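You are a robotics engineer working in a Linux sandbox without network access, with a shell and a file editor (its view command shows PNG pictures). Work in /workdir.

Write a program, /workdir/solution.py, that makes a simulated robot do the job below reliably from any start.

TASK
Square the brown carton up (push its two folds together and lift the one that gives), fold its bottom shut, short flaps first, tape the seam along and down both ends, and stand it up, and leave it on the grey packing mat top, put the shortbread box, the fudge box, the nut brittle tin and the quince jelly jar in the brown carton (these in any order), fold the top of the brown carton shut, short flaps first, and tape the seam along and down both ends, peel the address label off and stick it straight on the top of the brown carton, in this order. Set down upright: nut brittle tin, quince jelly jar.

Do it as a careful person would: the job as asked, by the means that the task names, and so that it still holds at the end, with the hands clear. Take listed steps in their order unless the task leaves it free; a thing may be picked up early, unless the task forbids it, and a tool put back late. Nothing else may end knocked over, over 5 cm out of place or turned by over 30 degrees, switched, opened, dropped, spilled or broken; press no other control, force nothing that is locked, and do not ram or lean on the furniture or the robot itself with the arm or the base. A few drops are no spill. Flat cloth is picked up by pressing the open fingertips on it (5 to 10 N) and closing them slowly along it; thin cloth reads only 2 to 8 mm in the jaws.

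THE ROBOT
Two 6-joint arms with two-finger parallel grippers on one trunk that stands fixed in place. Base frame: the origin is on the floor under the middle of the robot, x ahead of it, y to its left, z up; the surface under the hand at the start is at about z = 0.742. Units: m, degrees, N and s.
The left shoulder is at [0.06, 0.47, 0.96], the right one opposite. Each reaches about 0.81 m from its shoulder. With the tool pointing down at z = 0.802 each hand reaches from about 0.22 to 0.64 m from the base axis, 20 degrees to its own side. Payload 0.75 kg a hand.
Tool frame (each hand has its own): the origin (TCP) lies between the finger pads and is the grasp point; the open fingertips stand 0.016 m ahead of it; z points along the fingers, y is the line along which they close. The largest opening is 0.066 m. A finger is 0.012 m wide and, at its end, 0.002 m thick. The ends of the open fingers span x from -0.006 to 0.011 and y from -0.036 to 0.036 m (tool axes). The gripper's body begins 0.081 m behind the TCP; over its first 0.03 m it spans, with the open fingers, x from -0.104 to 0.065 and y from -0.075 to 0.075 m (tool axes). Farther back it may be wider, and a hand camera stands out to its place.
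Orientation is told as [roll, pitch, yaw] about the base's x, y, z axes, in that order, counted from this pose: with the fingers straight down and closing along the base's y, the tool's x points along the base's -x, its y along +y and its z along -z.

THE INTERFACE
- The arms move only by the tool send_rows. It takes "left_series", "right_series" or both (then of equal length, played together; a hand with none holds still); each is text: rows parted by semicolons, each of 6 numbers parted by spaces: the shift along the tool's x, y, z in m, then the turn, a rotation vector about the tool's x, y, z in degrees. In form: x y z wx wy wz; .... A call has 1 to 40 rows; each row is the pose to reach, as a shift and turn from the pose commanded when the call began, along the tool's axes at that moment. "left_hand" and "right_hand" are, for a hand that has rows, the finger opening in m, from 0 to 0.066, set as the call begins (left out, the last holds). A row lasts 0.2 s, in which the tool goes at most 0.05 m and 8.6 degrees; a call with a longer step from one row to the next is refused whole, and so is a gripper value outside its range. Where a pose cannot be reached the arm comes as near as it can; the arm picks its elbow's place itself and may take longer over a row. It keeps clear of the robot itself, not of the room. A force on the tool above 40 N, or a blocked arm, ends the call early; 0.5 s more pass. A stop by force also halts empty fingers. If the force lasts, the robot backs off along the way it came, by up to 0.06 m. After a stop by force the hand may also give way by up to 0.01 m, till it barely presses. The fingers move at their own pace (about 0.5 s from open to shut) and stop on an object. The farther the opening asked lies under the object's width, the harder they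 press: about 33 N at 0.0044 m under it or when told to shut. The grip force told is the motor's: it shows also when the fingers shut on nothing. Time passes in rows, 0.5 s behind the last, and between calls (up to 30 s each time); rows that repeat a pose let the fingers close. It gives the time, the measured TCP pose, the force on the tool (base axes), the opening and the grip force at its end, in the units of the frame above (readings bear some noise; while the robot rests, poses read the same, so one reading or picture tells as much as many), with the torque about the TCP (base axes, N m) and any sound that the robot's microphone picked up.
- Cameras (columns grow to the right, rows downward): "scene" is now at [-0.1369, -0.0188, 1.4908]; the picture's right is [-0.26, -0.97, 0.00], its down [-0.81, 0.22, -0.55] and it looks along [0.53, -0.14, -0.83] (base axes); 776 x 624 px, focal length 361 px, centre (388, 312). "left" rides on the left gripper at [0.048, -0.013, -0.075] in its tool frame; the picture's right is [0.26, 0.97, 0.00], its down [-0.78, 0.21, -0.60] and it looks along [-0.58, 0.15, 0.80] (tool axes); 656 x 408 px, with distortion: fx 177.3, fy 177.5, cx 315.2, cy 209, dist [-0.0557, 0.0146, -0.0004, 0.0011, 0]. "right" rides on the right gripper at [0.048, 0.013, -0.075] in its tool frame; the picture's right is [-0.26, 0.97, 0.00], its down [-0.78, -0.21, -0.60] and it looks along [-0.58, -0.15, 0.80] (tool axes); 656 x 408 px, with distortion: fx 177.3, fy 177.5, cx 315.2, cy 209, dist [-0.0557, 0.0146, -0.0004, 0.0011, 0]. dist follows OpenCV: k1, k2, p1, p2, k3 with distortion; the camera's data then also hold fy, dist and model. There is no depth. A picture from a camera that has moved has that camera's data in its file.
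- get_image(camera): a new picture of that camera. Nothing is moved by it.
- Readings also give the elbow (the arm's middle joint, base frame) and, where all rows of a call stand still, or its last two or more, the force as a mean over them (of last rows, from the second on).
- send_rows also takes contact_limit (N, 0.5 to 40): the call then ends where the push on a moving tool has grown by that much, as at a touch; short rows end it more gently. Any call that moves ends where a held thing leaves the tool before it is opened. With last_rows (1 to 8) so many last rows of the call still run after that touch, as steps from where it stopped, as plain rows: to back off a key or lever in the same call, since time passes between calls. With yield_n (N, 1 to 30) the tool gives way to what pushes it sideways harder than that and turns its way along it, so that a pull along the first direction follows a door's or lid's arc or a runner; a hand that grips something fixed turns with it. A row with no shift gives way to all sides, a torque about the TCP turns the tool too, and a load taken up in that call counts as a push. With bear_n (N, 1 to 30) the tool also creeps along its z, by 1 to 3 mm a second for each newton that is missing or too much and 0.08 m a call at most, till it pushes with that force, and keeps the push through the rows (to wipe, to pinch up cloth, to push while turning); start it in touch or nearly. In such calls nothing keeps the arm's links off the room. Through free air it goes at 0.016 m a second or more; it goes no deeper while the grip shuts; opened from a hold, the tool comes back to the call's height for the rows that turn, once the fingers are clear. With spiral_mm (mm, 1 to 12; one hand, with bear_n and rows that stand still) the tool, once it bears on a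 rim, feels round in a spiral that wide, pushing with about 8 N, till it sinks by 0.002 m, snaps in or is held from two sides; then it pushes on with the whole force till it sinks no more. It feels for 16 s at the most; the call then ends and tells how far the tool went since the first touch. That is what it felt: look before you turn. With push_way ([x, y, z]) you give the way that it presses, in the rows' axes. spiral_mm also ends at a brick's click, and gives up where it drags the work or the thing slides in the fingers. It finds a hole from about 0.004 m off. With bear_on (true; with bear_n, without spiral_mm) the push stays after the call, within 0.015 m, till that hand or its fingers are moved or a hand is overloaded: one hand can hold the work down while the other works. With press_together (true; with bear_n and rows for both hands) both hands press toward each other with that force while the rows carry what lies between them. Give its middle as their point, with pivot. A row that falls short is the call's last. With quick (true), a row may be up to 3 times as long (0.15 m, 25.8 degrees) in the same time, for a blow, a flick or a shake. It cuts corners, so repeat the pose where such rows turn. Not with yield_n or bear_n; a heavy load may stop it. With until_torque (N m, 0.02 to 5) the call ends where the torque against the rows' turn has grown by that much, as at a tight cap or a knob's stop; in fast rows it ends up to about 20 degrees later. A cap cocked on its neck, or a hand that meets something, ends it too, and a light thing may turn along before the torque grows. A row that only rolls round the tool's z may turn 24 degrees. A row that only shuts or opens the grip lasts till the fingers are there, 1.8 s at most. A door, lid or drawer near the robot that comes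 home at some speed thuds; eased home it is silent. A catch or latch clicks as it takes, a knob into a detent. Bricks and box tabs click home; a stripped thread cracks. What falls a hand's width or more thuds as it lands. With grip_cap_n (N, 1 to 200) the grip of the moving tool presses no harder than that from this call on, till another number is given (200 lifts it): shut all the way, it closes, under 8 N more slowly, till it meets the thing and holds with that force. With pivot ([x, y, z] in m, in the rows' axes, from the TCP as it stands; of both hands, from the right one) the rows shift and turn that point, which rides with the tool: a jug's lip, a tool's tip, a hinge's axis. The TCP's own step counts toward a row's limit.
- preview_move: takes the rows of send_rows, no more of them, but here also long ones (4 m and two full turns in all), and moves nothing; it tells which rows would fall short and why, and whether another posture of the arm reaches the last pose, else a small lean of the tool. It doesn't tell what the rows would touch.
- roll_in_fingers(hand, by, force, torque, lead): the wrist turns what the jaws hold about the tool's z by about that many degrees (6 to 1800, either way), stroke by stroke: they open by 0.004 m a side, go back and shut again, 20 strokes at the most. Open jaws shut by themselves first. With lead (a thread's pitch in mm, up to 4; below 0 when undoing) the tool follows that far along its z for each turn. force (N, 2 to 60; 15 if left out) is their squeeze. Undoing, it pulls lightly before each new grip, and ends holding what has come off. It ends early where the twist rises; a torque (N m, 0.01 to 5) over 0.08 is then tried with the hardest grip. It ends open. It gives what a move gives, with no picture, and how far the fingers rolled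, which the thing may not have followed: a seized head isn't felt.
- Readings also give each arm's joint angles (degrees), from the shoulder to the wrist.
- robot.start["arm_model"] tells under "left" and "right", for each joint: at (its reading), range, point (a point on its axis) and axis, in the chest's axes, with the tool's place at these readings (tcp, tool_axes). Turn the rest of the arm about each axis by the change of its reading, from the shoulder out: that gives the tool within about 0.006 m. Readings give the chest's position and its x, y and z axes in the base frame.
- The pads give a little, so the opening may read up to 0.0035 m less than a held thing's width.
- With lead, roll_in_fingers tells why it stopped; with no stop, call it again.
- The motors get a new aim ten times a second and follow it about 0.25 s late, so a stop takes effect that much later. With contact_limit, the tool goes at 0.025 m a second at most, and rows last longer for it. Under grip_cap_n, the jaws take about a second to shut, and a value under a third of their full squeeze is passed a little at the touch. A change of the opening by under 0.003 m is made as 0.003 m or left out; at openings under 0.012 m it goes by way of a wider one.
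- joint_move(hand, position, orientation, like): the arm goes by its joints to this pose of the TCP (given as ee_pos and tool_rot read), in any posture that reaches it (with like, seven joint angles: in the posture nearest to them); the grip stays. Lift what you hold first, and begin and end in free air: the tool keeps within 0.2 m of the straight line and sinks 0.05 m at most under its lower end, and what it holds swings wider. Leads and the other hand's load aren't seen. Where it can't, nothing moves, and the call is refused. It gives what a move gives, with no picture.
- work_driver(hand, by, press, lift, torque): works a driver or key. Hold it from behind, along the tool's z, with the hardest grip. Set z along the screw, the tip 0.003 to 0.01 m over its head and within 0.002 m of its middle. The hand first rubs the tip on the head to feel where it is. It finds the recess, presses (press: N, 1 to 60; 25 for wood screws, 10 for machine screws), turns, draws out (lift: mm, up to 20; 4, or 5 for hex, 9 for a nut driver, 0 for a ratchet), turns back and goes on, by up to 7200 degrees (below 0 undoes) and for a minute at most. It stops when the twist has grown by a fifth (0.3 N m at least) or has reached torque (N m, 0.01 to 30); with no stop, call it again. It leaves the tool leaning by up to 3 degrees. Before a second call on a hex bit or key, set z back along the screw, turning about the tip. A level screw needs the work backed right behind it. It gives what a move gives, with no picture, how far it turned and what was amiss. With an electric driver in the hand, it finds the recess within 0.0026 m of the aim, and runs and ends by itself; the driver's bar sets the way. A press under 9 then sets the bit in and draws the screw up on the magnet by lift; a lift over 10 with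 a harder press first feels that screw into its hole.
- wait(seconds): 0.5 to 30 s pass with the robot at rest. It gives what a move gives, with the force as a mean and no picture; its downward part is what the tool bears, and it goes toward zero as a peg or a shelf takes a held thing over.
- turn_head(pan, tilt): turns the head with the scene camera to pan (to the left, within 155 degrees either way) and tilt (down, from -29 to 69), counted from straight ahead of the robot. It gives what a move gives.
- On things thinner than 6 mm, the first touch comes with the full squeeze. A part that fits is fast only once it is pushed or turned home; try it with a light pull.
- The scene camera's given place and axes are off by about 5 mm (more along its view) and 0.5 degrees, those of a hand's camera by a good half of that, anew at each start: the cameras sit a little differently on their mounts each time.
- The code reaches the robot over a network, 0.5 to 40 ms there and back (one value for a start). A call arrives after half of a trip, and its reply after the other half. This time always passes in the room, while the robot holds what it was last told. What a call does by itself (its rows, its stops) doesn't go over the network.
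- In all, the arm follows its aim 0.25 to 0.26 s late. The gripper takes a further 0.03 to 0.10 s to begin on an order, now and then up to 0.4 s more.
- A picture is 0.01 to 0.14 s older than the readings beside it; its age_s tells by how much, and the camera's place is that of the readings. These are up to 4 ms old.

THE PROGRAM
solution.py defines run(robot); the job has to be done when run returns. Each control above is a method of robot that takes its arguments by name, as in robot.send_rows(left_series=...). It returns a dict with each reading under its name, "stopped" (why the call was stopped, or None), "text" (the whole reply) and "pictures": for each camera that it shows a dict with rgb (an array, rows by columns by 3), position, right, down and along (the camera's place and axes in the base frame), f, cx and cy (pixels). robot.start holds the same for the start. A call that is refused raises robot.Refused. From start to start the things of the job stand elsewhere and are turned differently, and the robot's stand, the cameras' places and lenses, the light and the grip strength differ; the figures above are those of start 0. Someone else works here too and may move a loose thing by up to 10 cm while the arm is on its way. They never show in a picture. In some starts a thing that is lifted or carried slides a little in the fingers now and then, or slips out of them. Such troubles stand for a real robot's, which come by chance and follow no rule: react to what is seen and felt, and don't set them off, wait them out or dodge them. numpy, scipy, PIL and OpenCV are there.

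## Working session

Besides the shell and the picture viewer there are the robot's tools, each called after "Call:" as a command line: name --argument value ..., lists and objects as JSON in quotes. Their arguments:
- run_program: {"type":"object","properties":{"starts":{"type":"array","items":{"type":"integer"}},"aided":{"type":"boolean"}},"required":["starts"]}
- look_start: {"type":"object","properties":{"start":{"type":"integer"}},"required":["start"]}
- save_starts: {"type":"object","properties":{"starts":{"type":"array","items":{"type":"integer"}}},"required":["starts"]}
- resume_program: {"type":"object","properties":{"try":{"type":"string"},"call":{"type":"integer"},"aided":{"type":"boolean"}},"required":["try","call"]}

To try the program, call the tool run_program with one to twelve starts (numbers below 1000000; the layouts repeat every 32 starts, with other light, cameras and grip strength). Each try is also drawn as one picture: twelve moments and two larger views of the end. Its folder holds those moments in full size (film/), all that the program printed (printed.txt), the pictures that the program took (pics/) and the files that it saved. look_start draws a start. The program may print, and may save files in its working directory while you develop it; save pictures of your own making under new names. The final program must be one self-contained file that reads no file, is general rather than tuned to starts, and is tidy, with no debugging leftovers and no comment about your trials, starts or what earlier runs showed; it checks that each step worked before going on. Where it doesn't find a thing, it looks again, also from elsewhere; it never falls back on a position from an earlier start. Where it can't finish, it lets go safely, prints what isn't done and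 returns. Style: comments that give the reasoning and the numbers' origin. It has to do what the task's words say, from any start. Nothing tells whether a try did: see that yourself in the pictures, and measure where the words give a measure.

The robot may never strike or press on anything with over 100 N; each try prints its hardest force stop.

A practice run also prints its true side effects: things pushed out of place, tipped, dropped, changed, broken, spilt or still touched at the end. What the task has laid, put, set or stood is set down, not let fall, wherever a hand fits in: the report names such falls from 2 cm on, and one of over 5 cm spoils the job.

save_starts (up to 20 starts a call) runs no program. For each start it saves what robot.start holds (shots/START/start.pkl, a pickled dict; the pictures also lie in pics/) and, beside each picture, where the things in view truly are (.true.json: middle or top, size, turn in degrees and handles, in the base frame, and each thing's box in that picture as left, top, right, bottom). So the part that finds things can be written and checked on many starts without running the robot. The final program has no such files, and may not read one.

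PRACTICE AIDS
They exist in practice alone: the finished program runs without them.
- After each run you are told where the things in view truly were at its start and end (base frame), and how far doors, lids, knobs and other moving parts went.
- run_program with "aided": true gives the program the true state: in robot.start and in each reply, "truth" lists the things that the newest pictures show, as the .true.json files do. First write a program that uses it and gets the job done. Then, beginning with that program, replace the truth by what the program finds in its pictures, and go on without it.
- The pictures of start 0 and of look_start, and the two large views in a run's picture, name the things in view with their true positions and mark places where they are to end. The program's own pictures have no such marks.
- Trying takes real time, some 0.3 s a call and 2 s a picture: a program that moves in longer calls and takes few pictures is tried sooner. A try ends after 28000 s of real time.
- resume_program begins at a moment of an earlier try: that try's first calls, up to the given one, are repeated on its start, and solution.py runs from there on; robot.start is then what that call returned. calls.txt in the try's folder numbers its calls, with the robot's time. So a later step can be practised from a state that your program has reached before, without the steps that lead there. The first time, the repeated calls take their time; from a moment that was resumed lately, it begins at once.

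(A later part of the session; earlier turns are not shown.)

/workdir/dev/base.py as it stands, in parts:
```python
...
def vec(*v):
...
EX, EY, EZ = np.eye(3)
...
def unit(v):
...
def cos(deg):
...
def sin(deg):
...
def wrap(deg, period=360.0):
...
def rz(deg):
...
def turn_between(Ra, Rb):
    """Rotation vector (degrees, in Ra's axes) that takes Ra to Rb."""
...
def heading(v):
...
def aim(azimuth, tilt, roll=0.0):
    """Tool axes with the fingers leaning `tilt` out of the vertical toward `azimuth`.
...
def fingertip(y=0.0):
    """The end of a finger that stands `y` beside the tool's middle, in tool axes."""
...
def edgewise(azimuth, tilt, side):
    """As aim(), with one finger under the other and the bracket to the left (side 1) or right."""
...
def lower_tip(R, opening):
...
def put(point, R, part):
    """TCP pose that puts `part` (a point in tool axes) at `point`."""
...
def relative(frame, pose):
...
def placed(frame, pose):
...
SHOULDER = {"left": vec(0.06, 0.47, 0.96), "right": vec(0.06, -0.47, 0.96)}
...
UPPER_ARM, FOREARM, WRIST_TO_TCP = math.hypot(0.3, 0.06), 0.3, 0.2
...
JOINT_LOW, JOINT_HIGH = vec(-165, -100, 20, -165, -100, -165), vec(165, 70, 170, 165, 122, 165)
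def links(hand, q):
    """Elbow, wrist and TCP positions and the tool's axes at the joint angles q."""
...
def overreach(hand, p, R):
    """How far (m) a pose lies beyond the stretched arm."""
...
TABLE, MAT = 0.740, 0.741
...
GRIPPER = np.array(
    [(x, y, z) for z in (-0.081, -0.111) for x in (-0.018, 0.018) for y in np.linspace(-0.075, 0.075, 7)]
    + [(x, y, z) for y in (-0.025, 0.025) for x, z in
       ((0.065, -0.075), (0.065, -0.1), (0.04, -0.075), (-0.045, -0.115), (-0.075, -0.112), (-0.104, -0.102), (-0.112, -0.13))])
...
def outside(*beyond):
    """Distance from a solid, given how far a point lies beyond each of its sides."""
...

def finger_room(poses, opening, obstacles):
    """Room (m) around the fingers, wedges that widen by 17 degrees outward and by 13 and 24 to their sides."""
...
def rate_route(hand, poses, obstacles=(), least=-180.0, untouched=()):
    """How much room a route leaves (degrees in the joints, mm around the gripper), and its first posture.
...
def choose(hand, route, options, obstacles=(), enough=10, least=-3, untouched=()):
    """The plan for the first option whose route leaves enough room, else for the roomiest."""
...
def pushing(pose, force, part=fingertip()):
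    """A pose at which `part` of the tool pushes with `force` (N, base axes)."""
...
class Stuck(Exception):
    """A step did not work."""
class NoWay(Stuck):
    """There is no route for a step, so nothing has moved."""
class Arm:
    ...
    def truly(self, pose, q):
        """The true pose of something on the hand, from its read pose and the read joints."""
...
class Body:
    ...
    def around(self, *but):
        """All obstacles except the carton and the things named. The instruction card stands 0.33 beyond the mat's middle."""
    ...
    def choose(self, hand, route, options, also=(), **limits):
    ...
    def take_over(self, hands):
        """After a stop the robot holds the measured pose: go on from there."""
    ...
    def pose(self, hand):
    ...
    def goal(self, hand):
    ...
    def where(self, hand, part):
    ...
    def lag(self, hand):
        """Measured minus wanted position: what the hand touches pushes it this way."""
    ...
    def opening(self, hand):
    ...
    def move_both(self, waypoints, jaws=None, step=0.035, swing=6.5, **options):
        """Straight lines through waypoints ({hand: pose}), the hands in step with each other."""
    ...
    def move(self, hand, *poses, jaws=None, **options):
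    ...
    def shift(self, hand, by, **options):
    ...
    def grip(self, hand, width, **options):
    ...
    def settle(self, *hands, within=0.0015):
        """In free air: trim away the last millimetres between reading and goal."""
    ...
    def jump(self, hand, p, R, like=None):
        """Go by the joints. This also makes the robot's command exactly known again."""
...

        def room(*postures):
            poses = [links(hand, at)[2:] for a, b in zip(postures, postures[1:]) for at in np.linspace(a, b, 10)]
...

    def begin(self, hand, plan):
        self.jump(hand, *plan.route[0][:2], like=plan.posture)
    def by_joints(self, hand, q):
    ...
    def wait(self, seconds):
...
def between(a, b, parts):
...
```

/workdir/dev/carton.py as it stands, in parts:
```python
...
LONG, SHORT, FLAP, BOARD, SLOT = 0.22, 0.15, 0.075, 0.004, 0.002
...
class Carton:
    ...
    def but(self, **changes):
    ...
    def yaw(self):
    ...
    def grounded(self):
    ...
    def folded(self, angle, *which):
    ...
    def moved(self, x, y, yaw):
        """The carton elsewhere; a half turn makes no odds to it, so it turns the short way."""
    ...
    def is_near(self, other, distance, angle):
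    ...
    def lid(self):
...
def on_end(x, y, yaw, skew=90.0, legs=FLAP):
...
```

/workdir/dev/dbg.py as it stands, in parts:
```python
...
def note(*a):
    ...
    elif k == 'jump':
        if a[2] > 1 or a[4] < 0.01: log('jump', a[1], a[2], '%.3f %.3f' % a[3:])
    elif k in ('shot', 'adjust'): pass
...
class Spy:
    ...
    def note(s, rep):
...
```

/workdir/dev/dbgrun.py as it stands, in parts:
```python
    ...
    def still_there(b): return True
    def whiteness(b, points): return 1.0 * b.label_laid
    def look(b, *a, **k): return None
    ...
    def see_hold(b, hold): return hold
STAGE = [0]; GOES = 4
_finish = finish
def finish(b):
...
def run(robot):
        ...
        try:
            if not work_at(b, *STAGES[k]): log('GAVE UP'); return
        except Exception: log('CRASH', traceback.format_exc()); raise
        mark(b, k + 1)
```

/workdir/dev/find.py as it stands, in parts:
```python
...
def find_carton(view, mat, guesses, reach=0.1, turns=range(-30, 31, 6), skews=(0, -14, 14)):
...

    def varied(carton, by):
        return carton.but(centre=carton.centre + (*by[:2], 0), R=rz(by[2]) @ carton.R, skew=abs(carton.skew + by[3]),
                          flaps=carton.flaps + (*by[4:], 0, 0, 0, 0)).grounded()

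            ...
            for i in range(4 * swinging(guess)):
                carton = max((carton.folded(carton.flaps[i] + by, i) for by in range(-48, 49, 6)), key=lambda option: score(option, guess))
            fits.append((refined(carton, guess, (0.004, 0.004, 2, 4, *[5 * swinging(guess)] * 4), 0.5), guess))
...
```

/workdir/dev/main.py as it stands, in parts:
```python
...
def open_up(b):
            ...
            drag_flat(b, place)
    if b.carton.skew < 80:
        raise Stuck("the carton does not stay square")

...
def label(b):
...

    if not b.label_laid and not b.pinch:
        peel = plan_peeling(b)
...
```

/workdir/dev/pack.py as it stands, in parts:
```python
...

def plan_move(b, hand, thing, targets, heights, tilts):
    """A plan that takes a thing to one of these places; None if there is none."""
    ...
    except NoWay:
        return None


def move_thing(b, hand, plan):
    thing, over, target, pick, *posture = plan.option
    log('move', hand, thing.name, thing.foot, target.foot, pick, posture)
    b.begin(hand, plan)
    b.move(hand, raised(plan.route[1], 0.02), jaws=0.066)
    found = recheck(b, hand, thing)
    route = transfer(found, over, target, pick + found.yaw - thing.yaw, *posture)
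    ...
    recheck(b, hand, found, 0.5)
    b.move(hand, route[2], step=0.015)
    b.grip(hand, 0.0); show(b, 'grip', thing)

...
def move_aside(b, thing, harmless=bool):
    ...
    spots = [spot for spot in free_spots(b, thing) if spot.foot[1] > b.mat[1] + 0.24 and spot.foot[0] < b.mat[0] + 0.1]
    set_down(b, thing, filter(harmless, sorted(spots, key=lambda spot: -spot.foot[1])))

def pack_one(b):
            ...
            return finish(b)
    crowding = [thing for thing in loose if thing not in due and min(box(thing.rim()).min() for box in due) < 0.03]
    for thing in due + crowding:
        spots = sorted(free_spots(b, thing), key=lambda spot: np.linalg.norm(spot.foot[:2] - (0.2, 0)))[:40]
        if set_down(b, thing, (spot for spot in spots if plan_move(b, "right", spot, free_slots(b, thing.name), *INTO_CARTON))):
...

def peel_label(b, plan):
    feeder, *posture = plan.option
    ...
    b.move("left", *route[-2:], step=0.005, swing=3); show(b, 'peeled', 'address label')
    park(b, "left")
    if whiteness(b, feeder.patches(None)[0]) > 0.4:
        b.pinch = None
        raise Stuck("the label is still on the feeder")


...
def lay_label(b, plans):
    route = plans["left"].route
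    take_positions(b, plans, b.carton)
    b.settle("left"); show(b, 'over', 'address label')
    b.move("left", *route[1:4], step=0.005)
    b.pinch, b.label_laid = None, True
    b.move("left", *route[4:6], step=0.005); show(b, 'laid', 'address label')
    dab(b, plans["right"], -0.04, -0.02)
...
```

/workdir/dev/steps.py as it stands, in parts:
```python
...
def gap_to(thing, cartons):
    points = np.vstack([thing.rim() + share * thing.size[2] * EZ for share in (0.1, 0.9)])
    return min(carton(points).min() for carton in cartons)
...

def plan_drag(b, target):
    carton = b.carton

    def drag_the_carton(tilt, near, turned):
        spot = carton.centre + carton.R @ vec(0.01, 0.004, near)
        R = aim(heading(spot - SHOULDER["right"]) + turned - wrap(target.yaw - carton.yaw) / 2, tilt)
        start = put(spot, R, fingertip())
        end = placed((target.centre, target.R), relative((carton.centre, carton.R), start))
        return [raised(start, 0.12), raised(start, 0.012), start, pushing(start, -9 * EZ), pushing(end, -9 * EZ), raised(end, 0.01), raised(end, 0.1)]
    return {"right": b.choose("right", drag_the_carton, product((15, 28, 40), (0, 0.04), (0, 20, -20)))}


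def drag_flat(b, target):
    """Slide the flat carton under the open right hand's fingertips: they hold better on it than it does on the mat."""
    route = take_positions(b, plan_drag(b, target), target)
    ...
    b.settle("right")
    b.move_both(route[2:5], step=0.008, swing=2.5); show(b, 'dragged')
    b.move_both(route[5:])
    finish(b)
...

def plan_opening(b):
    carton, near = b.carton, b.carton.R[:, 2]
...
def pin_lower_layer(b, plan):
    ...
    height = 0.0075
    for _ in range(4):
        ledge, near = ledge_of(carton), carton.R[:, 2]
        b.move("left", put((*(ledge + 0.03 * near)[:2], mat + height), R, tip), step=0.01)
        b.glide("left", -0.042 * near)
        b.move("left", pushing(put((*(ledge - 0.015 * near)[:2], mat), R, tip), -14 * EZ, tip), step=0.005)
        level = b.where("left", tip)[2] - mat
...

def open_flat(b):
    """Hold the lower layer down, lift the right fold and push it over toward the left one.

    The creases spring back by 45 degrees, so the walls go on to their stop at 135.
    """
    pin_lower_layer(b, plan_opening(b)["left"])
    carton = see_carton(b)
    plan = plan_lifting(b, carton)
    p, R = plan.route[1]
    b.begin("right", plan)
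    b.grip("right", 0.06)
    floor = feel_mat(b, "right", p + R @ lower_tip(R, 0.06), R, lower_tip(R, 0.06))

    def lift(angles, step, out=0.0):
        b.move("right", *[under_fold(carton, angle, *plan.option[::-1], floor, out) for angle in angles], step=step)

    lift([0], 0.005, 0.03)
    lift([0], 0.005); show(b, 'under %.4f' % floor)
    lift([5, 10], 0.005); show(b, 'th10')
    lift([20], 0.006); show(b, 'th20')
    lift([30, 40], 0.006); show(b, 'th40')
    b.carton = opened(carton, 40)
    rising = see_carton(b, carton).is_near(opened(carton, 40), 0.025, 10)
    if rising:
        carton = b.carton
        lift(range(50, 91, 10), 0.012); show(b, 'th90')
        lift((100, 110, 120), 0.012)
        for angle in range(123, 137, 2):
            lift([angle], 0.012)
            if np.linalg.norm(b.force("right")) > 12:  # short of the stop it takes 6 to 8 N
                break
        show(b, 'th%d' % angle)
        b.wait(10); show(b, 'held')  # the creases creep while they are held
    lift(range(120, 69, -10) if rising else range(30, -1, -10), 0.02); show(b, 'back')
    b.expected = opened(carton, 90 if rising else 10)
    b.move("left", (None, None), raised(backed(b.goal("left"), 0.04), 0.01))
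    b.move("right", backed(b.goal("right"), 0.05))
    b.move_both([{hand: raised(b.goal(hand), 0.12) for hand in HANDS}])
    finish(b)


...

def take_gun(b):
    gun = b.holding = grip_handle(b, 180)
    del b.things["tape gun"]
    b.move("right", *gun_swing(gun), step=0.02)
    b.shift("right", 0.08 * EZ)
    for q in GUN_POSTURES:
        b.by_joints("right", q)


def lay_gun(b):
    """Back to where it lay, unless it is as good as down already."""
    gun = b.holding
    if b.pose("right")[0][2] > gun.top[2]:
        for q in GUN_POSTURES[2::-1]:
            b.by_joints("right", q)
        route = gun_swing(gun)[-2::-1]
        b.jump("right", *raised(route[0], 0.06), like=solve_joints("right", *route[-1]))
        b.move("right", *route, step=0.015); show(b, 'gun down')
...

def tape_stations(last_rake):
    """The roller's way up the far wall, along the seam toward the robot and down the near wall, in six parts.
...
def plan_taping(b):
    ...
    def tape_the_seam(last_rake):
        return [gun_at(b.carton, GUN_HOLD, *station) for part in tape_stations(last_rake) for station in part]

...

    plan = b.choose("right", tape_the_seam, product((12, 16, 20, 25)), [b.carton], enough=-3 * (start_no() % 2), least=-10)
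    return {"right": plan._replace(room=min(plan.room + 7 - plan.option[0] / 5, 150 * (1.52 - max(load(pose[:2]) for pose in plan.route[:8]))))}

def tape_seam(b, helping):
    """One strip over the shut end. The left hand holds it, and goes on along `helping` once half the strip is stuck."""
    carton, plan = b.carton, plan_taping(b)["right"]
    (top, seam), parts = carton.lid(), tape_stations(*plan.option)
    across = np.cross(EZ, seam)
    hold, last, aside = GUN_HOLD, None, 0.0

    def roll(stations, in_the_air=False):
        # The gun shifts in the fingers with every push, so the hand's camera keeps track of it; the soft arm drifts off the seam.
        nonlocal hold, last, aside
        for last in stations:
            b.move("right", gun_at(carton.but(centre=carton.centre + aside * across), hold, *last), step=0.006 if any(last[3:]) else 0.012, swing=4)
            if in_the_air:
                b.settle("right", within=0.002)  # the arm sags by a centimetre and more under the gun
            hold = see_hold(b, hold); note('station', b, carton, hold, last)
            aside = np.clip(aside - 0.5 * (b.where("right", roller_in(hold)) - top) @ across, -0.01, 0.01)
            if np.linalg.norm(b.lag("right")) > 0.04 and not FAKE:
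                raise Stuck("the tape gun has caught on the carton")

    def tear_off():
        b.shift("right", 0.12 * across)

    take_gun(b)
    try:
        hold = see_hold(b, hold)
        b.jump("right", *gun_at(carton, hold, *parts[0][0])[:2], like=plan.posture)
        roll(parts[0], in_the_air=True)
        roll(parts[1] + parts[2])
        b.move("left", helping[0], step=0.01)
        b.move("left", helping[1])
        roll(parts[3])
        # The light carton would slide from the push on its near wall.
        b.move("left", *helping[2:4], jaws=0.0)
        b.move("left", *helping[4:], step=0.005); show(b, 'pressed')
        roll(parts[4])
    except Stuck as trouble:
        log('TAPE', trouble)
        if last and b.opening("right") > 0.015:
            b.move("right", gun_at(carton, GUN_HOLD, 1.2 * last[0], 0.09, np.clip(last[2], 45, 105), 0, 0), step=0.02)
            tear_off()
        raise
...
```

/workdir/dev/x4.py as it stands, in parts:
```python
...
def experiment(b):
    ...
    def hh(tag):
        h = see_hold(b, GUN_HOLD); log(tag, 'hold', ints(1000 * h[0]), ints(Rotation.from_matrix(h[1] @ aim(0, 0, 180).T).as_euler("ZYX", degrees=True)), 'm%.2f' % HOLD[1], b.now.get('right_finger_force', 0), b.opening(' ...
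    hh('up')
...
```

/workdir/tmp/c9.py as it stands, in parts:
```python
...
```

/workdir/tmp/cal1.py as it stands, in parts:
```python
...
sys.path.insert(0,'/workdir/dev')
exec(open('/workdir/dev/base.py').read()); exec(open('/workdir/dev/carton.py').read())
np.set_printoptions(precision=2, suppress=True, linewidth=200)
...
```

```bash
cd /workdir && for d in runs/079*; do echo "$d: $(grep -E ' st \[-126 -5 ' $d/log.txt | sed -E 's/.*st \[[^]]*\] \[([-0-9]+) [^]]*\] (\[([-0-9]+) )?.*/\1\/\3/' | tr '\n' ' ') | $(grep -E ' st \[-106 13 62 1 -10' $d/log.txt | sed -E 's/.*st \[[^]]*\] \[([-0-9]+) [-0-9]+ ([-0-9]+) [^]]*\] (\[([-0-9]+) )?.*/\1\/\4z\2/' | tr '\n' ' ')"; done; grep -h MARK runs/079_start2/log.txt runs/079_start6/log.txt 2>/dev/null | head -14; ls -d runs/079*; head -c 600 runs/079_start5/calls.txt
```

```text
runs/079_start11:  | 
runs/079_start14: -123/-124 -127/-129  | -100/-104z14 -98/-100z14 
runs/079_start15:  | 
runs/079_start16: -43/-108 -123/-123  | -48/-58z-25 -104/-107z14 
runs/079_start19: -126/-127 -124/-124 -128/-127 -128/-127 -128/-129  | -104/-107z16 -102/-105z15 -100/-102z15 -101/-102z14 -102/-103z15 
runs/079_start2: -124/-123  | -103/-104z13 
runs/079_start21:  | 
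runs/079_start26: -119/-118  | -116/-119z4 
runs/079_start3: -127/-127 -125/-124 -126/-127 -130/-128 -129/-129 -129/-128  | -103/-105z15 -103/-105z15 -101/-101z15 -102/-101z14 -102/-103z15 -105/-105z15 
runs/079_start30:  | 
runs/079_start5:  | 
runs/079_start8:  | 
=== MARK 1 make room call 63 t 81 real 200
=== MARK 2 square the carton up call 64 t 82 real 201
=== MARK 3 stand it bottom up call 114 t 154 real 360
=== MARK 4 fold the bottom's short flaps call 126 t 175 real 405
=== MARK 5 shut and tape the bottom call 139 t 203 real 468
=== MARK 6 stand it on its bottom call 319 t 460 real 1170
=== MARK 7 open its top call 357 t 532 real 1321
=== MARK 8 pack the goods call 384 t 586 real 1424
runs/079_start11
runs/079_start14
runs/079_start15
runs/079_start16
runs/079_start19
runs/079_start2
runs/079_start21
runs/079_start26
runs/079_start3
runs/079_start30
runs/079_start5
runs/079_start8
1 1.1 s turn_head
2 2.8 s joint_move
3 4.2 s joint_move
4 4.2 s get_image
5 6.4 s joint_move
6 7.4 s wait
7 7.4 s get_image
8 10.0 s joint_move
9 11.0 s wait
10 11.0 s get_image
11 12.8 s joint_move
12 13.8 s wait
13 13.8 s get_image
14 16.6 s joint_move
15 17.6 s wait
16 17.6 s get_image
17 19.5 s joint_move
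18 20.5 s wait
19 20.5 s get_image
20 22.3 s joint_move
21 23.4 s wait
22 23.4 s get_image
23 26.7 s joint_move
24 27.7 s wait
25 27.7 s get_image
26 30.4 s joint_move
27 31.4 s wait
28 31.4 s get_image
29 33.3 s joint_move
30 34.3 s wait
31 34.4 s get_image
32 37.5 s joint_move
33 39.3 s
```

```bash
cd /workdir && grep -vE '^ +w' runs/080*/log.txt | sed -n '/finger force/,$p' | tr -s ' ' | cut -c1-150 | grep -A3 -E 'finger force|PASS 110 (13|19|7 1)'; grep -B1 -A3 -m1 ' st \[-166' runs/079_start16/log.txt | cut -c1-160; grep -A14 -m1 ' st \[-166' runs/079_start14/log.txt | cut -c1-160; python3 - <<'E'
import glob,pickle,os
for d in sorted(glob.glob('runs/079*')):
    print(d, os.listdir(d)[:0], end=' ')
    t=open(d+'/log.txt').read()
    import re
    print(re.findall(r'grip .*r e.* w(\d+)',t)[:4])
E
```

```text
finger force 25.3
up hold [-90 -26 -3] [-0 22 -0] m0.35 25.2 0.0219
cap18 hold [-91 -25 -3] [-0 22 -0] m0.35 15.1 0.0219
cap200 hold [-91 -25 -3] [-0 22 -0] m0.34 24.8 0.0219
--
PASS 110 7 1
#254 st [-126 -48 110 7 2] [-129 9 -51 106 -1] [-127 8 -53 107 -1] m0.34 F[10 -1 -9] rip
#257 st [-126 -28 110 7 2] [-129 3 -30 106 2] [-127 2 -32 106 2] m0.32 F[9 0 -9] 
#260 st [-126 -8 110 7 2] [-128 2 -9 106 2] [-126 1 -11 106 2] m0.33 F[4 -1 -9] 
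--
PASS 110 13 1
#288 st [-126 -48 110 7 2] [-127 3 -53 108 0] [-129 6 -56 107 -0] m0.33 F[11 -0 -8] rip
#291 st [-126 -28 110 7 2] [-126 0 -34 108 2] [-126 4 -37 108 2] m0.29 F[5 -2 -9] 
#294 st [-126 -8 110 7 2] [-126 0 -13 108 2] [-125 2 -15 108 2] m0.32 F[4 -2 -9] 
--
PASS 110 19 1
#353 st [-126 -48 110 7 2] [-121 4 -47 113 -0] [-126 11 -54 111 -3] m0.29 F[12 -1 -7] rip
#356 st [-126 -28 110 7 2] [-121 4 -26 112 0] [-124 11 -32 111 -2] m0.29 F[5 -3 -9] rip
#359 st [-126 -8 110 7 2] [-121 3 -6 112 0] [-125 11 -12 110 -2] m0.27 F[5 -2 -9] 
#254 grip c[448 -138 868] yaw-35 zt0 sk87 f[91 101 91 101 -1 0 2 0] | l e[-1 1 5] F[2 -1 18] w66 r e[-0 -1 -1] F[-0 -1 6] w22
#268 st [-166 50 105 0 0] [-166 88 64 105 -23] [-175 118 82 105 -33] m0.19 F[11 2 -6] 
#272 st [-138 -50 118 0 0] [-144 -12 -53 116 3] [-157 123 -21 117 -30] m0.09 F[-6 0 -1] 
#274 st [-126 -50 118 4 1] [-103 2 -45 120 -1] [-120 127 -19 120 -30] m0.14 F[9 2 -10] 
#276 st [-126 -50 118 8 2] [-90 127 -10 122 -29] [-92 132 -8 123 -30] m0.32 F[9 1 -9] 
#242 st [-166 50 105 0 0] [-165 -1 51 106 1] [-164 0 49 106 2] m0.28 F[1 -0 -8] 
#245 st [-138 -50 118 0 0] [-137 -2 -49 118 1] [-138 1 -51 118 1] m0.27 F[-5 -1 -1] 
#247 st [-126 -50 118 4 1] [-127 0 -51 117 1] [-126 2 -53 117 1] m0.28 F[11 -1 -9] 
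#249 st [-126 -50 118 8 2] [-125 3 -53 112 1] [-125 4 -54 112 1] m0.32 F[11 -2 -7] 
#251 st [-126 -35 118 8 2] [-124 1 -42 111 2] [-127 3 -46 110 3] m0.30 F[11 -2 -9] rip
#253 st [-126 -20 118 8 2] [-123 -0 -28 111 3] [-125 -0 -32 111 3] m0.30 F[5 -3 -9] rip
#255 st [-126 -5 118 8 2] [-123 3 -11 111 2] [-124 4 -14 111 3] m0.31 F[6 -2 -10] rip
#257 st [-130 4 116 0 0] [-136 12 1 114 -1] [-137 12 -3 113 -1] m0.31 F[-6 -1 -3] 
#259 st [-120 19 105 0 0] [-120 -5 15 105 1] [-121 -3 12 105 1] m0.33 F[8 2 -8] 
#261 st [-106 19 62 0 0] [-99 -6 15 64 1] [-103 -4 14 63 1] m0.35 F[7 3 -8] 
#263 st [-106 13 62 1 -6] [-100 -3 14 62 1] [-103 -2 13 62 1] m0.35 F[-1 -0 4] rip
#265 st [-106 13 62 1 -10] [-100 -3 14 61 2] [-104 -1 13 60 1] m0.36 F[1 0 8] 
#267 st [-81 13 62 1 -10] [-79 -3 14 61 2] [-82 -2 12 61 1] m0.36 F[6 2 1] rip
#269 st [-55 13 62 1 -10] [-55 -1 13 61 1] [-58 0 13 60 1] m0.36 F[5 3 3] rip
#271 st [-30 13 62 1 -10] [-29 1 13 61 1] [-32 2 12 61 1] m0.36 F[5 1 2] rip
runs/079_start11 [] []
runs/079_start14 [] ['3', '22', '2', '22']
runs/079_start15 [] []
runs/079_start16 [] ['3', '22', '2', '22']
runs/079_start19 [] ['3', '22', '2', '2']
runs/079_start2 [] ['3', '22', '2', '2']
runs/079_start21 [] []
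runs/079_start26 [] ['3', '22', '2', '2']
runs/079_start3 [] ['3', '22', '2', '22']
runs/079_start30 [] []
runs/079_start5 [] []
runs/079_start8 [] ['49']
```

```bash
cd /workdir/tmp && cat > p.py <<'E'
from ed import *
# ---- base
redef('base', 'finger_room', '''
def fingers(opening):
    """Their outline: wedges that widen by 17 degrees outward and by 13 and 24 to their sides."""
    return np.array([(x, side * (opening / 2 + 0.003 + 0.3 * back), 0.016 - back) for back in np.arange(0, 0.08, 0.015)
                     for x in (-0.006 - 0.23 * back, 0.002, 0.011 + 0.44 * back) for side in (1, -1)])


def finger_room(poses, opening, obstacles):
    wedges = fingers(opening)
    points = np.vstack([p + wedges @ R.T for p, R in poses])
    return min((solid(points).min() for solid in obstacles), default=1)
''')
s = open('/workdir/dev/base.py').read()
a, c = s.index("        def room(*postures):"), s.index("    def begin(self")
s = s[:a].rstrip('\n') + '''
        shape = np.vstack([fingers(self.opening(hand)), GRIPPER, 0.06 * np.vstack([np.eye(3), -np.eye(3)]) - WRIST_TO_TCP * EZ])

        def sweep(way):
            return [arm.truly(links(hand, at)[2:], at) for a, b in zip([arm.q] + way, way) for at in np.linspace(a, b, 25)]

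        def shortfall(way):
            """A way should leave 30 mm of room; near its ends it may be as tight as they are."""
            points = np.array([p + shape @ R.T for p, R in sweep(way)])
            room = np.min([solid(points.reshape(-1, 3)).reshape(points.shape[:2]).min(axis=1) for solid in solids], axis=0)
            ends = [room[end] + np.linalg.norm(points[:, 0] - points[end, 0], axis=1) / 5 for end in (0, -1)]
            return (np.minimum(np.minimum(*ends) - 0.006, 0.03) - room).clip(0).max()

        # Where the direct way sweeps close to something, or is refused, go by way of postures with the wrist raised.
        ways = [[q]] + [[np.maximum(at - vec(0, back, back / 3, 0, 0, 0), JOINT_LOW) for at in stops] + [q]
                        for stops in ([(arm.q + q) / 2], [arm.q, q]) for back in (10, 25, 40)]
        ways.sort(key=shortfall)
        note('jump', hand, len(ways[0]), shortfall([q]), shortfall(ways[0]))
        if not any(all(self.by_joints(hand, posture) for posture in way) for way in ways[:3]):
            arm.trim = np.zeros(3)
            self.move(hand, *sweep(min(ways, key=shortfall)))
            self.take_over([hand])
            self.move(hand, (p, R))

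''' + s[c:]
open('/workdir/dev/base.py', 'w').write(s)
ed('dbg', "if a[2] > 1 or a[4] < 0.01: log('jump'", "if a[2] > 1 or a[4] > 0: log('jump'")

# ---- find
ed('find', "flaps=carton.flaps + (*by[4:], 0, 0, 0, 0)).grounded()", "flaps=(carton.flaps + (*by[4:], 0, 0, 0, 0)).clip(-62)).grounded()",
   "carton.folded(carton.flaps[i] + by, i) for by", "carton.folded(max(-62, carton.flaps[i] + by), i) for by",
   "    def varied(carton, by):\n", "    def varied(carton, by):\n        # No flap stays more than 62 degrees outward.\n")

# ---- opening
ed('steps', "for share in (0.1, 0.9)])", "for share in (0.1, 0.55, 1)])")
redef('steps', 'plan_drag', '''
def plan_drag(b, target):
    """The carton turns only while it slides, 6 degrees in about 30 mm, so it is shuffled to and fro on its way."""
    carton, angle = b.carton, wrap(target.yaw - b.carton.yaw)
    way = between((carton.centre, carton.R), (target.centre, target.R), 1 + round(abs(angle) / 6))
    way[:-1] = [(p + 0.015 * (-1) ** leg * EX, R) for leg, (p, R) in enumerate(way[:-1])]

    def drag_the_carton(tilt, near, turned):
        spot = carton.centre + carton.R @ vec(0.01, 0.004, near)
        start = put(spot, aim(heading(spot - SHOULDER["right"]) + turned - angle / 2, tilt), fingertip())
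        poses = [start] + [placed(frame, relative((carton.centre, carton.R), start)) for frame in way]
        return [raised(start, 0.12), raised(start, 0.012), start, *[pushing(pose, -9 * EZ) for pose in poses], raised(poses[-1], 0.01), raised(poses[-1], 0.1)]
    return {"right": b.choose("right", drag_the_carton, product((15, 28, 40), (0, 0.04), (0, 20, -20)))}
''')
ed('steps', """    b.move_both(route[2:5], step=0.008, swing=2.5); show(b, 'dragged')
    b.move_both(route[5:])""", """    b.move_both(route[2:-2], step=0.008, swing=2.5); show(b, 'dragged')
    b.move_both(route[-2:])""")
redef('steps', 'plan_opening', '''
def widest(b, carton):
    """How far the walls can go over before they meet a thing, or their stop at 135 degrees."""
    return next((angle for angle in range(135, 114, -3)
                 if all(gap_to(thing, [opened(carton, angle)]) > 0.005 for thing in b.things.values())), 114)


def plan_opening(b):
    carton, near = b.carton, b.carton.R[:, 2]

    def rising_flaps(points):
        return outside((points - ledge_of(carton)) @ near - 0.002, points[:, 2] - MAT - SHORT - 0.01)

    def pin_the_ledge(turned, tilt):
        R = edgewise(heading(-near) + turned, tilt, -1)
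        return [put(ledge_of(carton) + near * out + z * EZ, R, lower_tip(R, 0)) for out, z in ((0.05, 0.16), (0.045, 0.04), (0.02, -0.002), (0, -0.002))]

    # Finding the ledge pushes the carton a centimetre away and turns it by 4 degrees.
    pushed = carton.moved(*(carton.centre - 0.012 * near + 0.004 * carton.R[:, 0])[:2], carton.yaw - 4)
    lifting = plan_lifting(b, pushed)
    return {"right": lifting._replace(room=min(lifting.room, (widest(b, pushed) - 124) / 2)),
            "left": b.choose("left", pin_the_ledge, product((0, -10, -20), (48, 45, 52)), [rising_flaps], enough=7)}
''')
redef('steps', 'open_flat', '''
def open_flat(b):
    """Hold the lower layer down, lift the right fold and push it over toward the left one.

    The creases spring back by 45 degrees, and the less the longer they are held, so the walls go well past square.
    """
    pin = plan_opening(b)["left"]
    pin_lower_layer(b, pin)
    carton = see_carton(b)
    plan = plan_lifting(b, carton)
    p, R = plan.route[1]
    b.begin("right", plan)
    b.grip("right", 0.06)
    floor = feel_mat(b, "right", p + R @ lower_tip(R, 0.06), R, lower_tip(R, 0.06))

    def lift(angles, step, out=0.0):
        b.move("right", *[under_fold(carton, angle, *plan.option[::-1], floor, out) for angle in angles], step=step)

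    lift([0], 0.005, 0.03)
    lift([0], 0.005); show(b, 'under %.4f' % floor)
    lift([5, 10], 0.005); show(b, 'th10')
    lift([20], 0.006); show(b, 'th20')
    lift([30, 40], 0.006); show(b, 'th40')
    b.expected = b.carton = opened(carton, max(40, carton.skew))
    if see_carton(b, carton).is_near(b.expected, 0.025, 10):
        carton = b.carton
        for _ in range(3):
            lift(range(50, 111, 10), 0.012); show(b, 'th110')
            for angle in range(114, widest(b, carton) + 1, 3):
                lift([angle], 0.012)
                if np.linalg.norm(b.force("right")) > 24:  # short of the stop it takes 6 to 8 N, and friction shows as up to 15
                    break
            show(b, 'th%d of %d' % (angle, widest(b, carton)))
            b.wait(10 if angle > 130 else 25); show(b, 'held')
            lift(range(110, 59, -10), 0.02); show(b, 'back')
            b.expected = b.carton = opened(carton, 85)
            if see_carton(b).skew > 80:
                break
    else:
        lift(range(30, -1, -10), 0.02); show(b, 'back')
        b.expected = opened(carton, 10)
    b.move("left", (None, None), raised(backed(b.goal("left"), 0.02), 0.005), *pin.route[1::-1])
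    b.move("right", backed(b.goal("right"), 0.05), raised(backed(b.goal("right"), 0.05), 0.12))
    finish(b)
''')
ed('main', """    for _ in range(4):
        if b.carton.skew > 80:
            return
        place = best_place(b, [b.carton] + places(b, b.carton, 0.48, -0.13, (-110, -102, -118, -94)), plan_opening, plan_standing_up)
""", """    # Within 20 degrees of square will do: folding the flaps does the rest.
    for _ in range(5):
        if b.carton.skew > 70:
            return
        place = b.carton
        if place.skew < 15:
            place = best_place(b, [place] + places(b, place, 0.48, -0.13, (-112, -120, -104)), plan_opening, plan_standing_up)
""", "    if b.carton.skew < 80:\n        raise", "    if b.carton.skew < 70:\n        raise")

# ---- tape
redef('steps', 'take_gun', '''
def take_gun(b):
    gun = b.holding = grip_handle(b, 180)
    del b.things["tape gun"]
    b.move("right", *gun_swing(gun), step=0.02)
    b.shift("right", 0.08 * EZ)
    for q in GUN_POSTURES[:-1]:
        b.by_joints("right", q)
    for squeeze in (24, 18, 13):  # a strong grip has to be eased to let it swing
        seen = see_hold(b, GUN_HOLD); log('swung', seen and ints([1000 * seen[0][0], math.degrees(math.asin(-seen[1][0, 2]))]), b.now.get('right_finger_force'))
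        if seen and seen[1][0, 2] < -sin(14):
            break
        b.grip("right", 0.0, grip_cap_n=squeeze)
        b.wait(1)
        b.grip("right", 0.0, grip_cap_n=200)
    b.by_joints("right", GUN_POSTURES[-1])
''')
redef('steps', 'tape_stations', '''
def tape_stations(last_rake, rock):
    """The roller's way up the far wall, along the seam toward the robot and down the near wall, by parts.

    Each station is (along the seam, above the lid, rake, push along the seam, push upward, rock). The tape
    takes from about 6 N on, and the rakes keep the roll, the blade and the hand off the carton. Before
    that force is reached the handle rocks in the jaws. So on the near wall the gun pushes nearly end on;
    on the far wall, where it cannot, the hand keeps rocking it further, by `rock` degrees in all.
    The long flaps end 6 mm short of the far edge: the roller comes down beyond that step, and hops once to be sure.
    """
    edge, r = LONG / 2 + BOARD, ROLLER_RADIUS
    wall = edge + r
    return {
        "approach": [(-wall - 0.04, 0.05, 105, 0, 0), (-wall - 0.012, -0.046, 112, 0, 0)],
        "far wall": [(-wall, -0.046, 112, 4, 1), (-wall, -0.046, 114, 7, 2, 0.45 * rock - 4), (-wall, -0.002, 114, 7, 2, rock - 4), (-wall, -0.004, 112, 4, 0)],
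        "corner": [(-wall - 0.004, 0.004, 112, 0, 0), (-edge - 0.006, r + 0.008, 105, 0, 0), (-0.1, r + 0.007, 62, 0, 0)],
        "landing": [(-0.1, r, 62, 0.5, -6), (-0.1, r, 62, 1, -10)],
        "hop": [(-0.099, r + 0.006, 62, 0, 0), (-0.087, r + 0.006, 62, 0, 0), (-0.087, r, 62, 1, -10)],
        "first half": [(s, r, 62, 1, -10) for s in (-0.058, -0.03)],
        "second half": [(s, r, np.interp(s, (-0.03, 0.1), (62, 40)), 1, -10) for s in (0, 0.03, 0.06, 0.085, edge - 0.006)],
        "near wall": [(edge, r + 0.004, 30, 0, 0), (wall + 0.008, r + 0.004, last_rake, 0, 0), (wall + 0.006, -0.004, last_rake, 0, 0), (wall, -0.004, last_rake, -4, 0)]
        + [(wall, z, last_rake + more, -9, -1) for z, more in ((-0.004, 0), (-0.014, 0), (-0.026, 3), (-0.038, 7))],
        "away": [(wall + 0.012, -0.036, last_rake + 12, 0, 0), (edge + 0.05, 0, 45, 0, 0), (edge + 0.06, 0.07, 45, 0, 0)]}
''')
redef('steps', 'gun_at', '''
def gun_at(carton, hold, s, z, rake, along, up, rock=0.0):
    """The hand's pose for a station; `rake` is how far the handle is raised from the way of travel."""
    top, seam = carton.lid()
    force = along * seam + up * EZ
    x, y = -seam * cos(rake) - EZ * sin(rake), EZ * cos(rake) - seam * sin(rake)
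    p, R = put(top + s * seam + z * EZ, np.column_stack([x, y, np.cross(x, y)]), ROLLER)
    across = R @ unit(np.cross(ROLLER - GUN_GRIP, EZ))
    give = np.interp(force @ across, (-7, -4, 4, 7), (-0.014, -0.004, 0.004, 0.014))  # the first 4 degrees of rocking
    gun = placed((p + give * across + 0.0003 * force, R), put(GUN_GRIP, rz(-np.sign(give) * rock), GUN_GRIP))
    return pushing(placed(gun, hold), force, roller_in(hold))
''')
redef('steps', 'see_hold', '''
def see_hold(b, prior):
    """How the gun sits in the hand, if that can be seen: a gun matches by about 0.35, chance by 0.18 at most."""
    if not 0.017 < b.opening("right") < 0.03:
        raise Stuck("the tape gun is not in the hand as it should be")
    view = look(b, "right")
    view.pose, view.free[:] = relative(b.pose("right"), view.pose), 1
    hold, match = find_hold(view, prior)
    note('hold', b, view, hold, match)
    return hold if match > 0.22 else None


def unrocked(hold):
    """The hold as it will be with nothing pushing on the gun."""
    return hold[0], hold[1] @ rz(heading(hold[1][0]))
''')
ed('steps', "for part in tape_stations(last_rake) for station in part]", "for part in tape_stations(last_rake, 20).values() for station in part]",
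   "enough=-3 * (start_no() % 2), least=-10", "enough=0, least=-10")
redef('steps', 'tape_seam', '''
def tape_seam(b, helping):
    """One strip over the shut end. The left hand holds it, and goes on along `helping` once half the strip is stuck."""
    carton, plan = b.carton, plan_taping(b)["right"]
    top, seam = carton.lid()
    across = np.cross(EZ, seam)
    hold, last, aside, ahead = GUN_HOLD, None, 0.0, 0.0

    def roll(*stations, in_the_air=False):
        """Gives the roller's place. The gun shifts in the fingers with every push, so the hand's camera keeps track of it."""
        nonlocal hold, last, aside
        last, aimed_at = stations[-1], carton.but(centre=carton.centre + aside * across + ahead * seam)
        b.move("right", *[gun_at(aimed_at, hold, *station) for station in stations], step=0.005 if any(last[3:]) else 0.012, swing=4)
        if in_the_air:
            b.settle("right", within=0.002)  # the arm sags by a centimetre and more under the gun
        seen = see_hold(b, hold) or hold
        hold, roller = unrocked(seen), b.where("right", roller_in(seen)) - top; note('station', b, carton, hold, last[:5])
        aside = np.clip(aside - 0.5 * roller @ across, -0.01, 0.01)  # the soft arm drifts off the seam
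        if np.linalg.norm(b.lag("right")) > 0.04 and not FAKE:
            raise Stuck("the tape gun has caught on the carton")
        return roller

    def roll_slowly(part, **options):
        for station in parts[part]:
            roll(station, **options)

    def tear_off():
        b.shift("right", 0.12 * across)

    take_gun(b)
    # The weaker the grip, the further it has to be rocked for the same force; more still after a strip that did not take.
    parts = tape_stations(*plan.option, np.interp(b.now["right_finger_force"], (25, 33, 41), (20, 11, 8)) + 3 * carton.strips)
    try:
        hold = unrocked(see_hold(b, hold) or hold)
        b.jump("right", *gun_at(carton, hold, *parts["approach"][0])[:2], like=plan.posture)
        roll_slowly("approach", in_the_air=True)
        ahead = np.clip(roll(*parts["far wall"]) @ seam - parts["far wall"][-1][0] - 0.002, 0, 0.012)  # the push may move the carton
        roll(*parts["corner"], in_the_air=True)
        roll(*parts["landing"])
        roll(*parts["hop"])
        roll_slowly("first half")
        b.move("left", helping[0], step=0.01)
        b.move("left", helping[1])
        roll_slowly("second half")
        # The light carton would slide from the push on its near wall.
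        b.move("left", *helping[2:4], jaws=0.0)
        b.move("left", *helping[4:], step=0.005); show(b, 'pressed')
        roll_slowly("near wall")
    except Stuck as trouble:
        log('TAPE', trouble)
        if last and b.opening("right") > 0.015:
            b.move("right", gun_at(carton, GUN_HOLD, 1.2 * last[0], 0.09, np.clip(last[2], 45, 105), 0, 0), step=0.02)
            tear_off()
        raise
    b.move("right", *[gun_at(carton, hold, s + ahead, *rest) for s, *rest in parts["away"]])
    tear_off(); show(b, 'torn')
    b.move("left", helping[3], helping[2])
    lay_gun(b)
    park(b, "left")
''')

# ---- pack
redef('pack', 'plan_move', '''
def jaws_for(b, hand, thing):
    """The opening with which to come down on a thing, and the room that the fingers need beside it.

    Wide open, unless a neighbour stands too close for that; then it may be brushed.
    """
    if any(finger_room([thing.grasp(a, 8, 0)], 0.066, b.around(thing.name)) > 0.003 for a in thing.azimuths(hand)):
        return 0.066, 0.003
    return thing.size[1] + 0.009, -0.003


def plan_move(b, hand, thing, targets, heights, tilts):
    """A plan that takes a thing to one of these places; None if there is none."""
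    obstacles, jaws = [b.carton, *b.around(thing.name), *contents(b)], jaws_for(b, hand, thing)

    def fits(pose, opening, room):
        return (overreach(hand, *pose) < 0 and finger_room([pose], opening, obstacles) > room
                and rate_route(hand, [pose], obstacles, least=3)[1] is not None)

    def options():
        for tilt, roll in product(tilts, (0, 180)):
            picks = [a for a in thing.azimuths(hand) if fits(thing.grasp(a, tilt, roll), *jaws)]
            for target in targets if picks else ():
                drops = [a for a in target.azimuths(hand) if fits(target.grasp(a, tilt, roll), thing.size[1] + 0.006, 0.003)]
                yield from product([thing], heights, [target], picks[:2], drops[:2], [tilt], [roll], (0, 18))

    try:
        return choose(hand, transfer, options(), obstacles, 8, 1)
    except NoWay:
        return None
''')
ed('pack', """    b.move(hand, route[2], step=0.015)
    b.grip(hand, 0.0); show""", """    b.grip(hand, jaws_for(b, hand, thing)[0])
    b.move(hand, route[2], step=0.015)
    b.grip(hand, 0.0); show""",
   "    set_down(b, thing, filter(harmless,", "    return set_down(b, thing, filter(harmless,",
   """    crowding = [thing for thing in loose if thing not in due and min(box(thing.rim()).min() for box in due) < 0.03]
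    for thing in due + crowding:
""", """    for thing in due:
""", """            return None
    raise NoWay("no hand can bring""", """            return None

    def out_of_the_way(thing):
        return min(box(thing.rim()).min() for box in due) > 0.035

    for thing in loose:
        if thing not in due and not out_of_the_way(thing) and move_aside(b, thing, out_of_the_way):
            return None
    raise NoWay("no hand can bring""")

# ---- label
ed('pack', """    park(b, "left")
    if whiteness(b, feeder.patches(None)[0]) > 0.4:
        b.pinch = None
        raise Stuck("the label is still on the feeder")
""", "", """def peel_label(b, plan):""", """def on_feeder(b):
    return whiteness(b, whereabouts(b, "label feeder").patches(None)[0]) > 0.4


def peel_label(b, plan):""", """    take_positions(b, plans, b.carton)
    b.settle("left"); show""", """    take_positions(b, plans, b.carton)
    if on_feeder(b):
        b.pinch = None
        raise Stuck("the label is still on the feeder")
    b.settle("left"); show""")
ed('main', "    if not b.label_laid and not b.pinch:", "    if not b.pinch and (not b.label_laid or on_feeder(b)):")
ed('dbgrun', "def whiteness(b, points): return 1.0 * b.label_laid", "def whiteness(b, points): return 1.0 * b.label_laid * (points[0][2] > 0.83)",
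   "            if not work_at(b, *STAGES[k]): log('GAVE UP'); return\n", "            if time.time() - T0 > LIMIT or not work_at(b, *STAGES[k]): log('GAVE UP'); return\n",
   "STAGE = [0]; GOES = 4\n", """STAGE = [0]; GOES = 4; LIMIT = 3300
_recover = recover
def recover(b):
    if time.time() - T0 > LIMIT: log('OUT OF TIME'); raise Stuck('out of time')
    _recover(b)
""")
E
python3 p.py && cd .. && ./mk && python3 - <<'E'
exec(open('/workdir/tmp/c9.py').read())
exec(open('/workdir/dev/x4.py').read().split('def experiment')[0])
c=on_end(0.45,-0.14,-36,legs=0).folded(90,0,1,2,3)
for rock in (9,20):
    a=gun_at2(c,GUN_HOLD,-0.1265,-0.02,110,7,2,rock); d=gun_at(c,GUN_HOLD,-0.1265,-0.02,114,7,2,rock-4)
    print(a[0],d[0],turn_between(a[1],d[1]))
E
time ./fk
```

```text
[ 0.6302 -0.2672  1.0012] [ 0.6304 -0.2674  1.0016] [0. 0. 0.]
[ 0.6302 -0.2672  1.0012] [ 0.6304 -0.2674  1.0016] [ 0. -0.  0.]
0: fake 0 ok: calls 511 time 879  | mv 7 carry 6 drag 1 low:  
1: fake 1 ok: calls 532 time 929  | mv 9 carry 6 drag 1 low:  
2: fake 2 ok: calls 510 time 889  | mv 8 carry 6 drag 1 low:  
3: fake 3 ok: calls 511 time 889  | mv 8 carry 6 drag 1 low:  
4: fake 4 ok: calls 505 time 861  | mv 7 carry 6 drag 1 low:  
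5: fake 5 ok: calls 484 time 860  | mv 6 carry 6 drag 1 low:  
6: fake 6 ok: calls 517 time 879  | mv 8 carry 6 drag 1 low:  
7: fake 7 ok: calls 510 time 891  | mv 8 carry 6 drag 1 low:  
8: fake 8 ok: calls 494 time 866  | mv 7 carry 6 drag 1 low:  
9: fake 9 ok: calls 511 time 890  | mv 8 carry 6 drag 1 low:  
10: fake 10 ok: calls 489 time 865  | mv 6 carry 7 drag 1 low:  
11: fake 11 ok: calls 489 time 866  | mv 6 carry 6 drag 1 low:  
12: fake 12 ok: calls 510 time 865  | mv 8 carry 6 drag 0 low:  
13: fake 13 ok: calls 488 time 864  | mv 6 carry 6 drag 1 low:  
14: fake 14 ok: calls 523 time 894  | mv 8 carry 6 drag 1 low:  
15: fake 15 ok: calls 491 time 853  | mv 6 carry 7 drag 1 low: lift_the_fold:2  
16: fake 16 ok: calls 520 time 908  | mv 8 carry 6 drag 1 low:  
17: fake 17 ok: calls 517 time 880  | mv 8 carry 6 drag 1 low:  
18: fake 18 ok: calls 503 time 884  | mv 8 carry 6 drag 1 low:  
19: fake 19 ok: calls 511 time 895  | mv 8 carry 6 drag 1 low:  
20: fake 20 ok: calls 494 time 865  | mv 7 carry 6 drag 1 low:  
21: fake 21 ok: calls 495 time 848  | mv 7 carry 6 drag 1 low:  
22: fake 22 ok: calls 517 time 885  | mv 8 carry 6 drag 1 low:  
23: fake 23 ok: calls 523 time 895  | mv 8 carry 6 drag 1 low:  
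24: fake 24 ok: calls 494 time 852  | mv 7 carry 6 drag 1 low:  
25: fake 25 ok: calls 516 time 879  | mv 8 carry 6 drag 1 low:  
26: fake 26 ok: calls 523 time 910  | mv 9 carry 6 drag 1 low:  
27: fake 27 ok: calls 510 time 891  | mv 8 carry 6 drag 1 low:  
28: fake 28 ok: calls 518 time 877  | mv 8 carry 6 drag 1 low:  
29: fake 29 ok: calls 519 time 892  | mv 9 carry 6 drag 1 low:  
30: fake 30 ok: calls 476 time 847  | mv 6 carry 6 drag 1 low: lift_the_fold:2  
31: fake 31 ok: calls 525 time 899  | mv 8 carry 6 drag 1 low:  
real	3m37.636s
user	7m5.941s
sys	0m1.665s
```

```bash
cd /workdir; python3 - <<'E'
import re
for n in range(32):
    t=open(f'tmp/fake/{n}/log.txt').read()
    s=t[t.index('MARK 2'):t.index('MARK 3')]
    print(n,[ (m[0],m[1],m[2]) for m in re.findall(r'PLACE room (\S+) nr \d+ c\[(\S+ \S+) \S+ yaw(\S+)',s)][-1:], re.findall(r'pin_the_ledge room (\S+ \[.*?\])',s), 'tape',re.findall(r'tape_the_seam room (\S+ \[.*?\])',t), 'J', [(a[0],a[1],a[2],a[3]) for a in re.findall(r'jump (\w)\w+ (\d) (\S+) (\S+)',t) if float(a[3])>0.004], len(re.findall(r'jump \w+ [23]',t)))
E
grep -n -B2 -A1 'jump' tmp/fake/0/log.txt | cut -c1-120 | head -50
```

```text
0 [('4', '480 -190', '-112')] ['13 [0, 48]'] tape ['21 [12]', '10 [20]'] J [] 8
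1 [('6', '520 -220', '-120')] ['9 [0, 48]'] tape ['21 [12]', '10 [20]'] J [] 7
2 [('4', '480 -160', '-112')] ['14 [0, 48]'] tape ['21 [12]', '10 [20]'] J [] 7
3 [('6', '500 -130', '-104')] ['12 [0, 48]'] tape ['21 [12]', '10 [20]'] J [] 7
4 [('6', '500 -190', '-104')] ['7 [0, 48]'] tape ['21 [12]', '10 [20]'] J [] 7
5 [('6', '480 -220', '-112')] ['8 [0, 48]'] tape ['21 [12]', '10 [20]'] J [] 8
6 [('6', '480 -160', '-112')] ['14 [0, 48]'] tape ['21 [12]', '10 [20]'] J [] 7
7 [('6', '480 -160', '-120')] ['6 [0, 45]'] tape ['21 [12]', '10 [20]'] J [] 7
8 [('6', '480 -220', '-112')] ['8 [0, 48]'] tape ['21 [12]', '10 [20]'] J [] 7
9 [('6', '480 -160', '-120')] ['14 [0, 48]'] tape ['21 [12]', '10 [20]'] J [] 7
10 [('4', '460 -280', '-112')] ['4 [-20, 48]'] tape ['20 [12]', '10 [20]'] J [] 9
11 [('6', '480 -220', '-112')] ['8 [0, 48]'] tape ['21 [12]', '10 [20]'] J [] 8
12 [('6', '496 -188', '-91')] ['6 [-20, 45]'] tape ['21 [12]', '10 [20]'] J [] 6
13 [('4', '480 -220', '-112')] ['8 [0, 48]'] tape ['21 [12]', '10 [20]'] J [] 8
14 [('6', '500 -100', '-104')] ['12 [0, 48]'] tape ['21 [12]', '10 [20]'] J [] 7
15 [('2', '440 -280', '-120')] ['6 [-10, 45]'] tape ['20 [12]', '10 [20]'] J [] 7
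16 [('6', '460 -190', '-112')] ['11 [0, 45]'] tape ['21 [12]', '10 [20]'] J [] 7
17 [('6', '480 -160', '-112')] ['11 [0, 48]'] tape ['21 [12]', '10 [20]'] J [] 7
18 [('6', '480 -220', '-120')] ['12 [0, 48]'] tape ['21 [12]', '10 [20]'] J [] 7
19 [('6', '500 -160', '-120')] ['10 [0, 48]'] tape ['21 [12]', '10 [20]'] J [] 7
20 [('4', '480 -190', '-104')] ['9 [0, 45]'] tape ['21 [12]', '10 [20]'] J [] 7
21 [('4', '480 -220', '-104')] ['7 [-10, 45]'] tape ['21 [12]', '10 [20]'] J [] 7
22 [('4', '520 -160', '-120')] ['14 [0, 48]'] tape ['21 [12]', '10 [20]'] J [] 7
23 [('6', '480 -130', '-112')] ['14 [0, 48]'] tape ['21 [12]', '10 [20]'] J [] 7
24 [('4', '480 -280', '-112')] ['4 [-20, 52]'] tape ['20 [12]', '10 [20]'] J [] 5
25 [('4', '540 -190', '-112')] ['9 [0, 48]'] tape ['21 [12]', '10 [20]'] J [] 7
26 [('4', '440 -130', '-120')] ['11 [0, 45]'] tape ['21 [12]', '10 [20]'] J [] 7
27 [('4', '480 -160', '-112')] ['14 [0, 48]'] tape ['21 [12]', '10 [20]'] J [] 7
28 [('6', '520 -130', '-112')] ['14 [0, 48]'] tape ['21 [12]', '10 [20]'] J [] 7
29 [('6', '480 -250', '-112')] ['9 [-20, 48]'] tape ['20 [12]', '10 [20]'] J [] 7
30 [('2', '440 -280', '-120')] ['6 [-10, 45]'] tape ['20 [12]', '10 [20]'] J [] 5
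31 [('4', '480 -130', '-112')] ['14 [0, 48]'] tape ['21 [12]', '10 [20]'] J [] 7
12-PLACE room 9 nr 0 c[460 -130 867] yaw-95 zt0 sk85 f[0 0 0 0 0 0 0 0]
13-r carry_the_carton room 13 [2, 25, 1, 20] [75 20 114 -90 63 49] 
14:jump right 2 0.002 0.000
15-=== MARK 4 fold the bottom's short flaps call 62 t 98 real 1
--
61-PLACE room 15 nr 0 c[450 -130 794] yaw160 zt0 sk95 f[0 0 0 0 90 90 90 90]
62-r carry_the_carton room 18 [3, 15, 1, 0] [85 19 114 -94 83 38] 
63:jump right 2 0.018 0.000
64-=== MARK 7 open its top call 233 t 390 real 4
--
71-=== MARK 8 pack the goods call 251 t 427 real 5
72-r carry_the_carton room 19 [1, 0, 1, 0] [85 24 95 126 -81 29] 
73:jump right 2 0.011 0.000
74-move left fudge box [0.305 0.105 0.74 ] [0.265 0.    0.74 ] 4.0 [-98.56539587058197, 8, 0, 0]
--
82-PLACE room 19 nr 1 c[460 -100 794] yaw90 zt0 sk95 f[-54 -54 -54 -54 90 90 90 90]
83-r carry_the_carton room 7 [2, -15, 1, 20] [-25 20 121 -120 -93 128] 
84:jump right 2 0.002 0.000
85:jump right 2 0.018 0.000
86-l fold_a_short_flap room 19 [30, 0, 180] [23 26 107 95 57 50] 
--
89-PLACE room 6 nr 1 c[450 -140 794] yaw144 zt0 sk95 f[-54 75 -54 75 90 90 90 90]
90-r carry_the_carton room 11 [2, 0, 1, 20] [86 23 116 97 -75 47] 
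91:jump right 2 0.002 0.000
92:jump right 2 0.001 0.000
93-l fold_a_long_flap room 13 [40, 55, 0] [30 42 74 87 52 -110] 
--
95-l hold_both_flaps room 6 [35, 42, 180] [56 38 64 16 38 156] 
96-r hold_both_short_flaps room 6 [22, 180] [36 11 96 8 52 159] 
97:jump right 2 0.022 0.000
98-r tape_the_seam room 10 [20] [5 33 89 -48 -64 57] 
```

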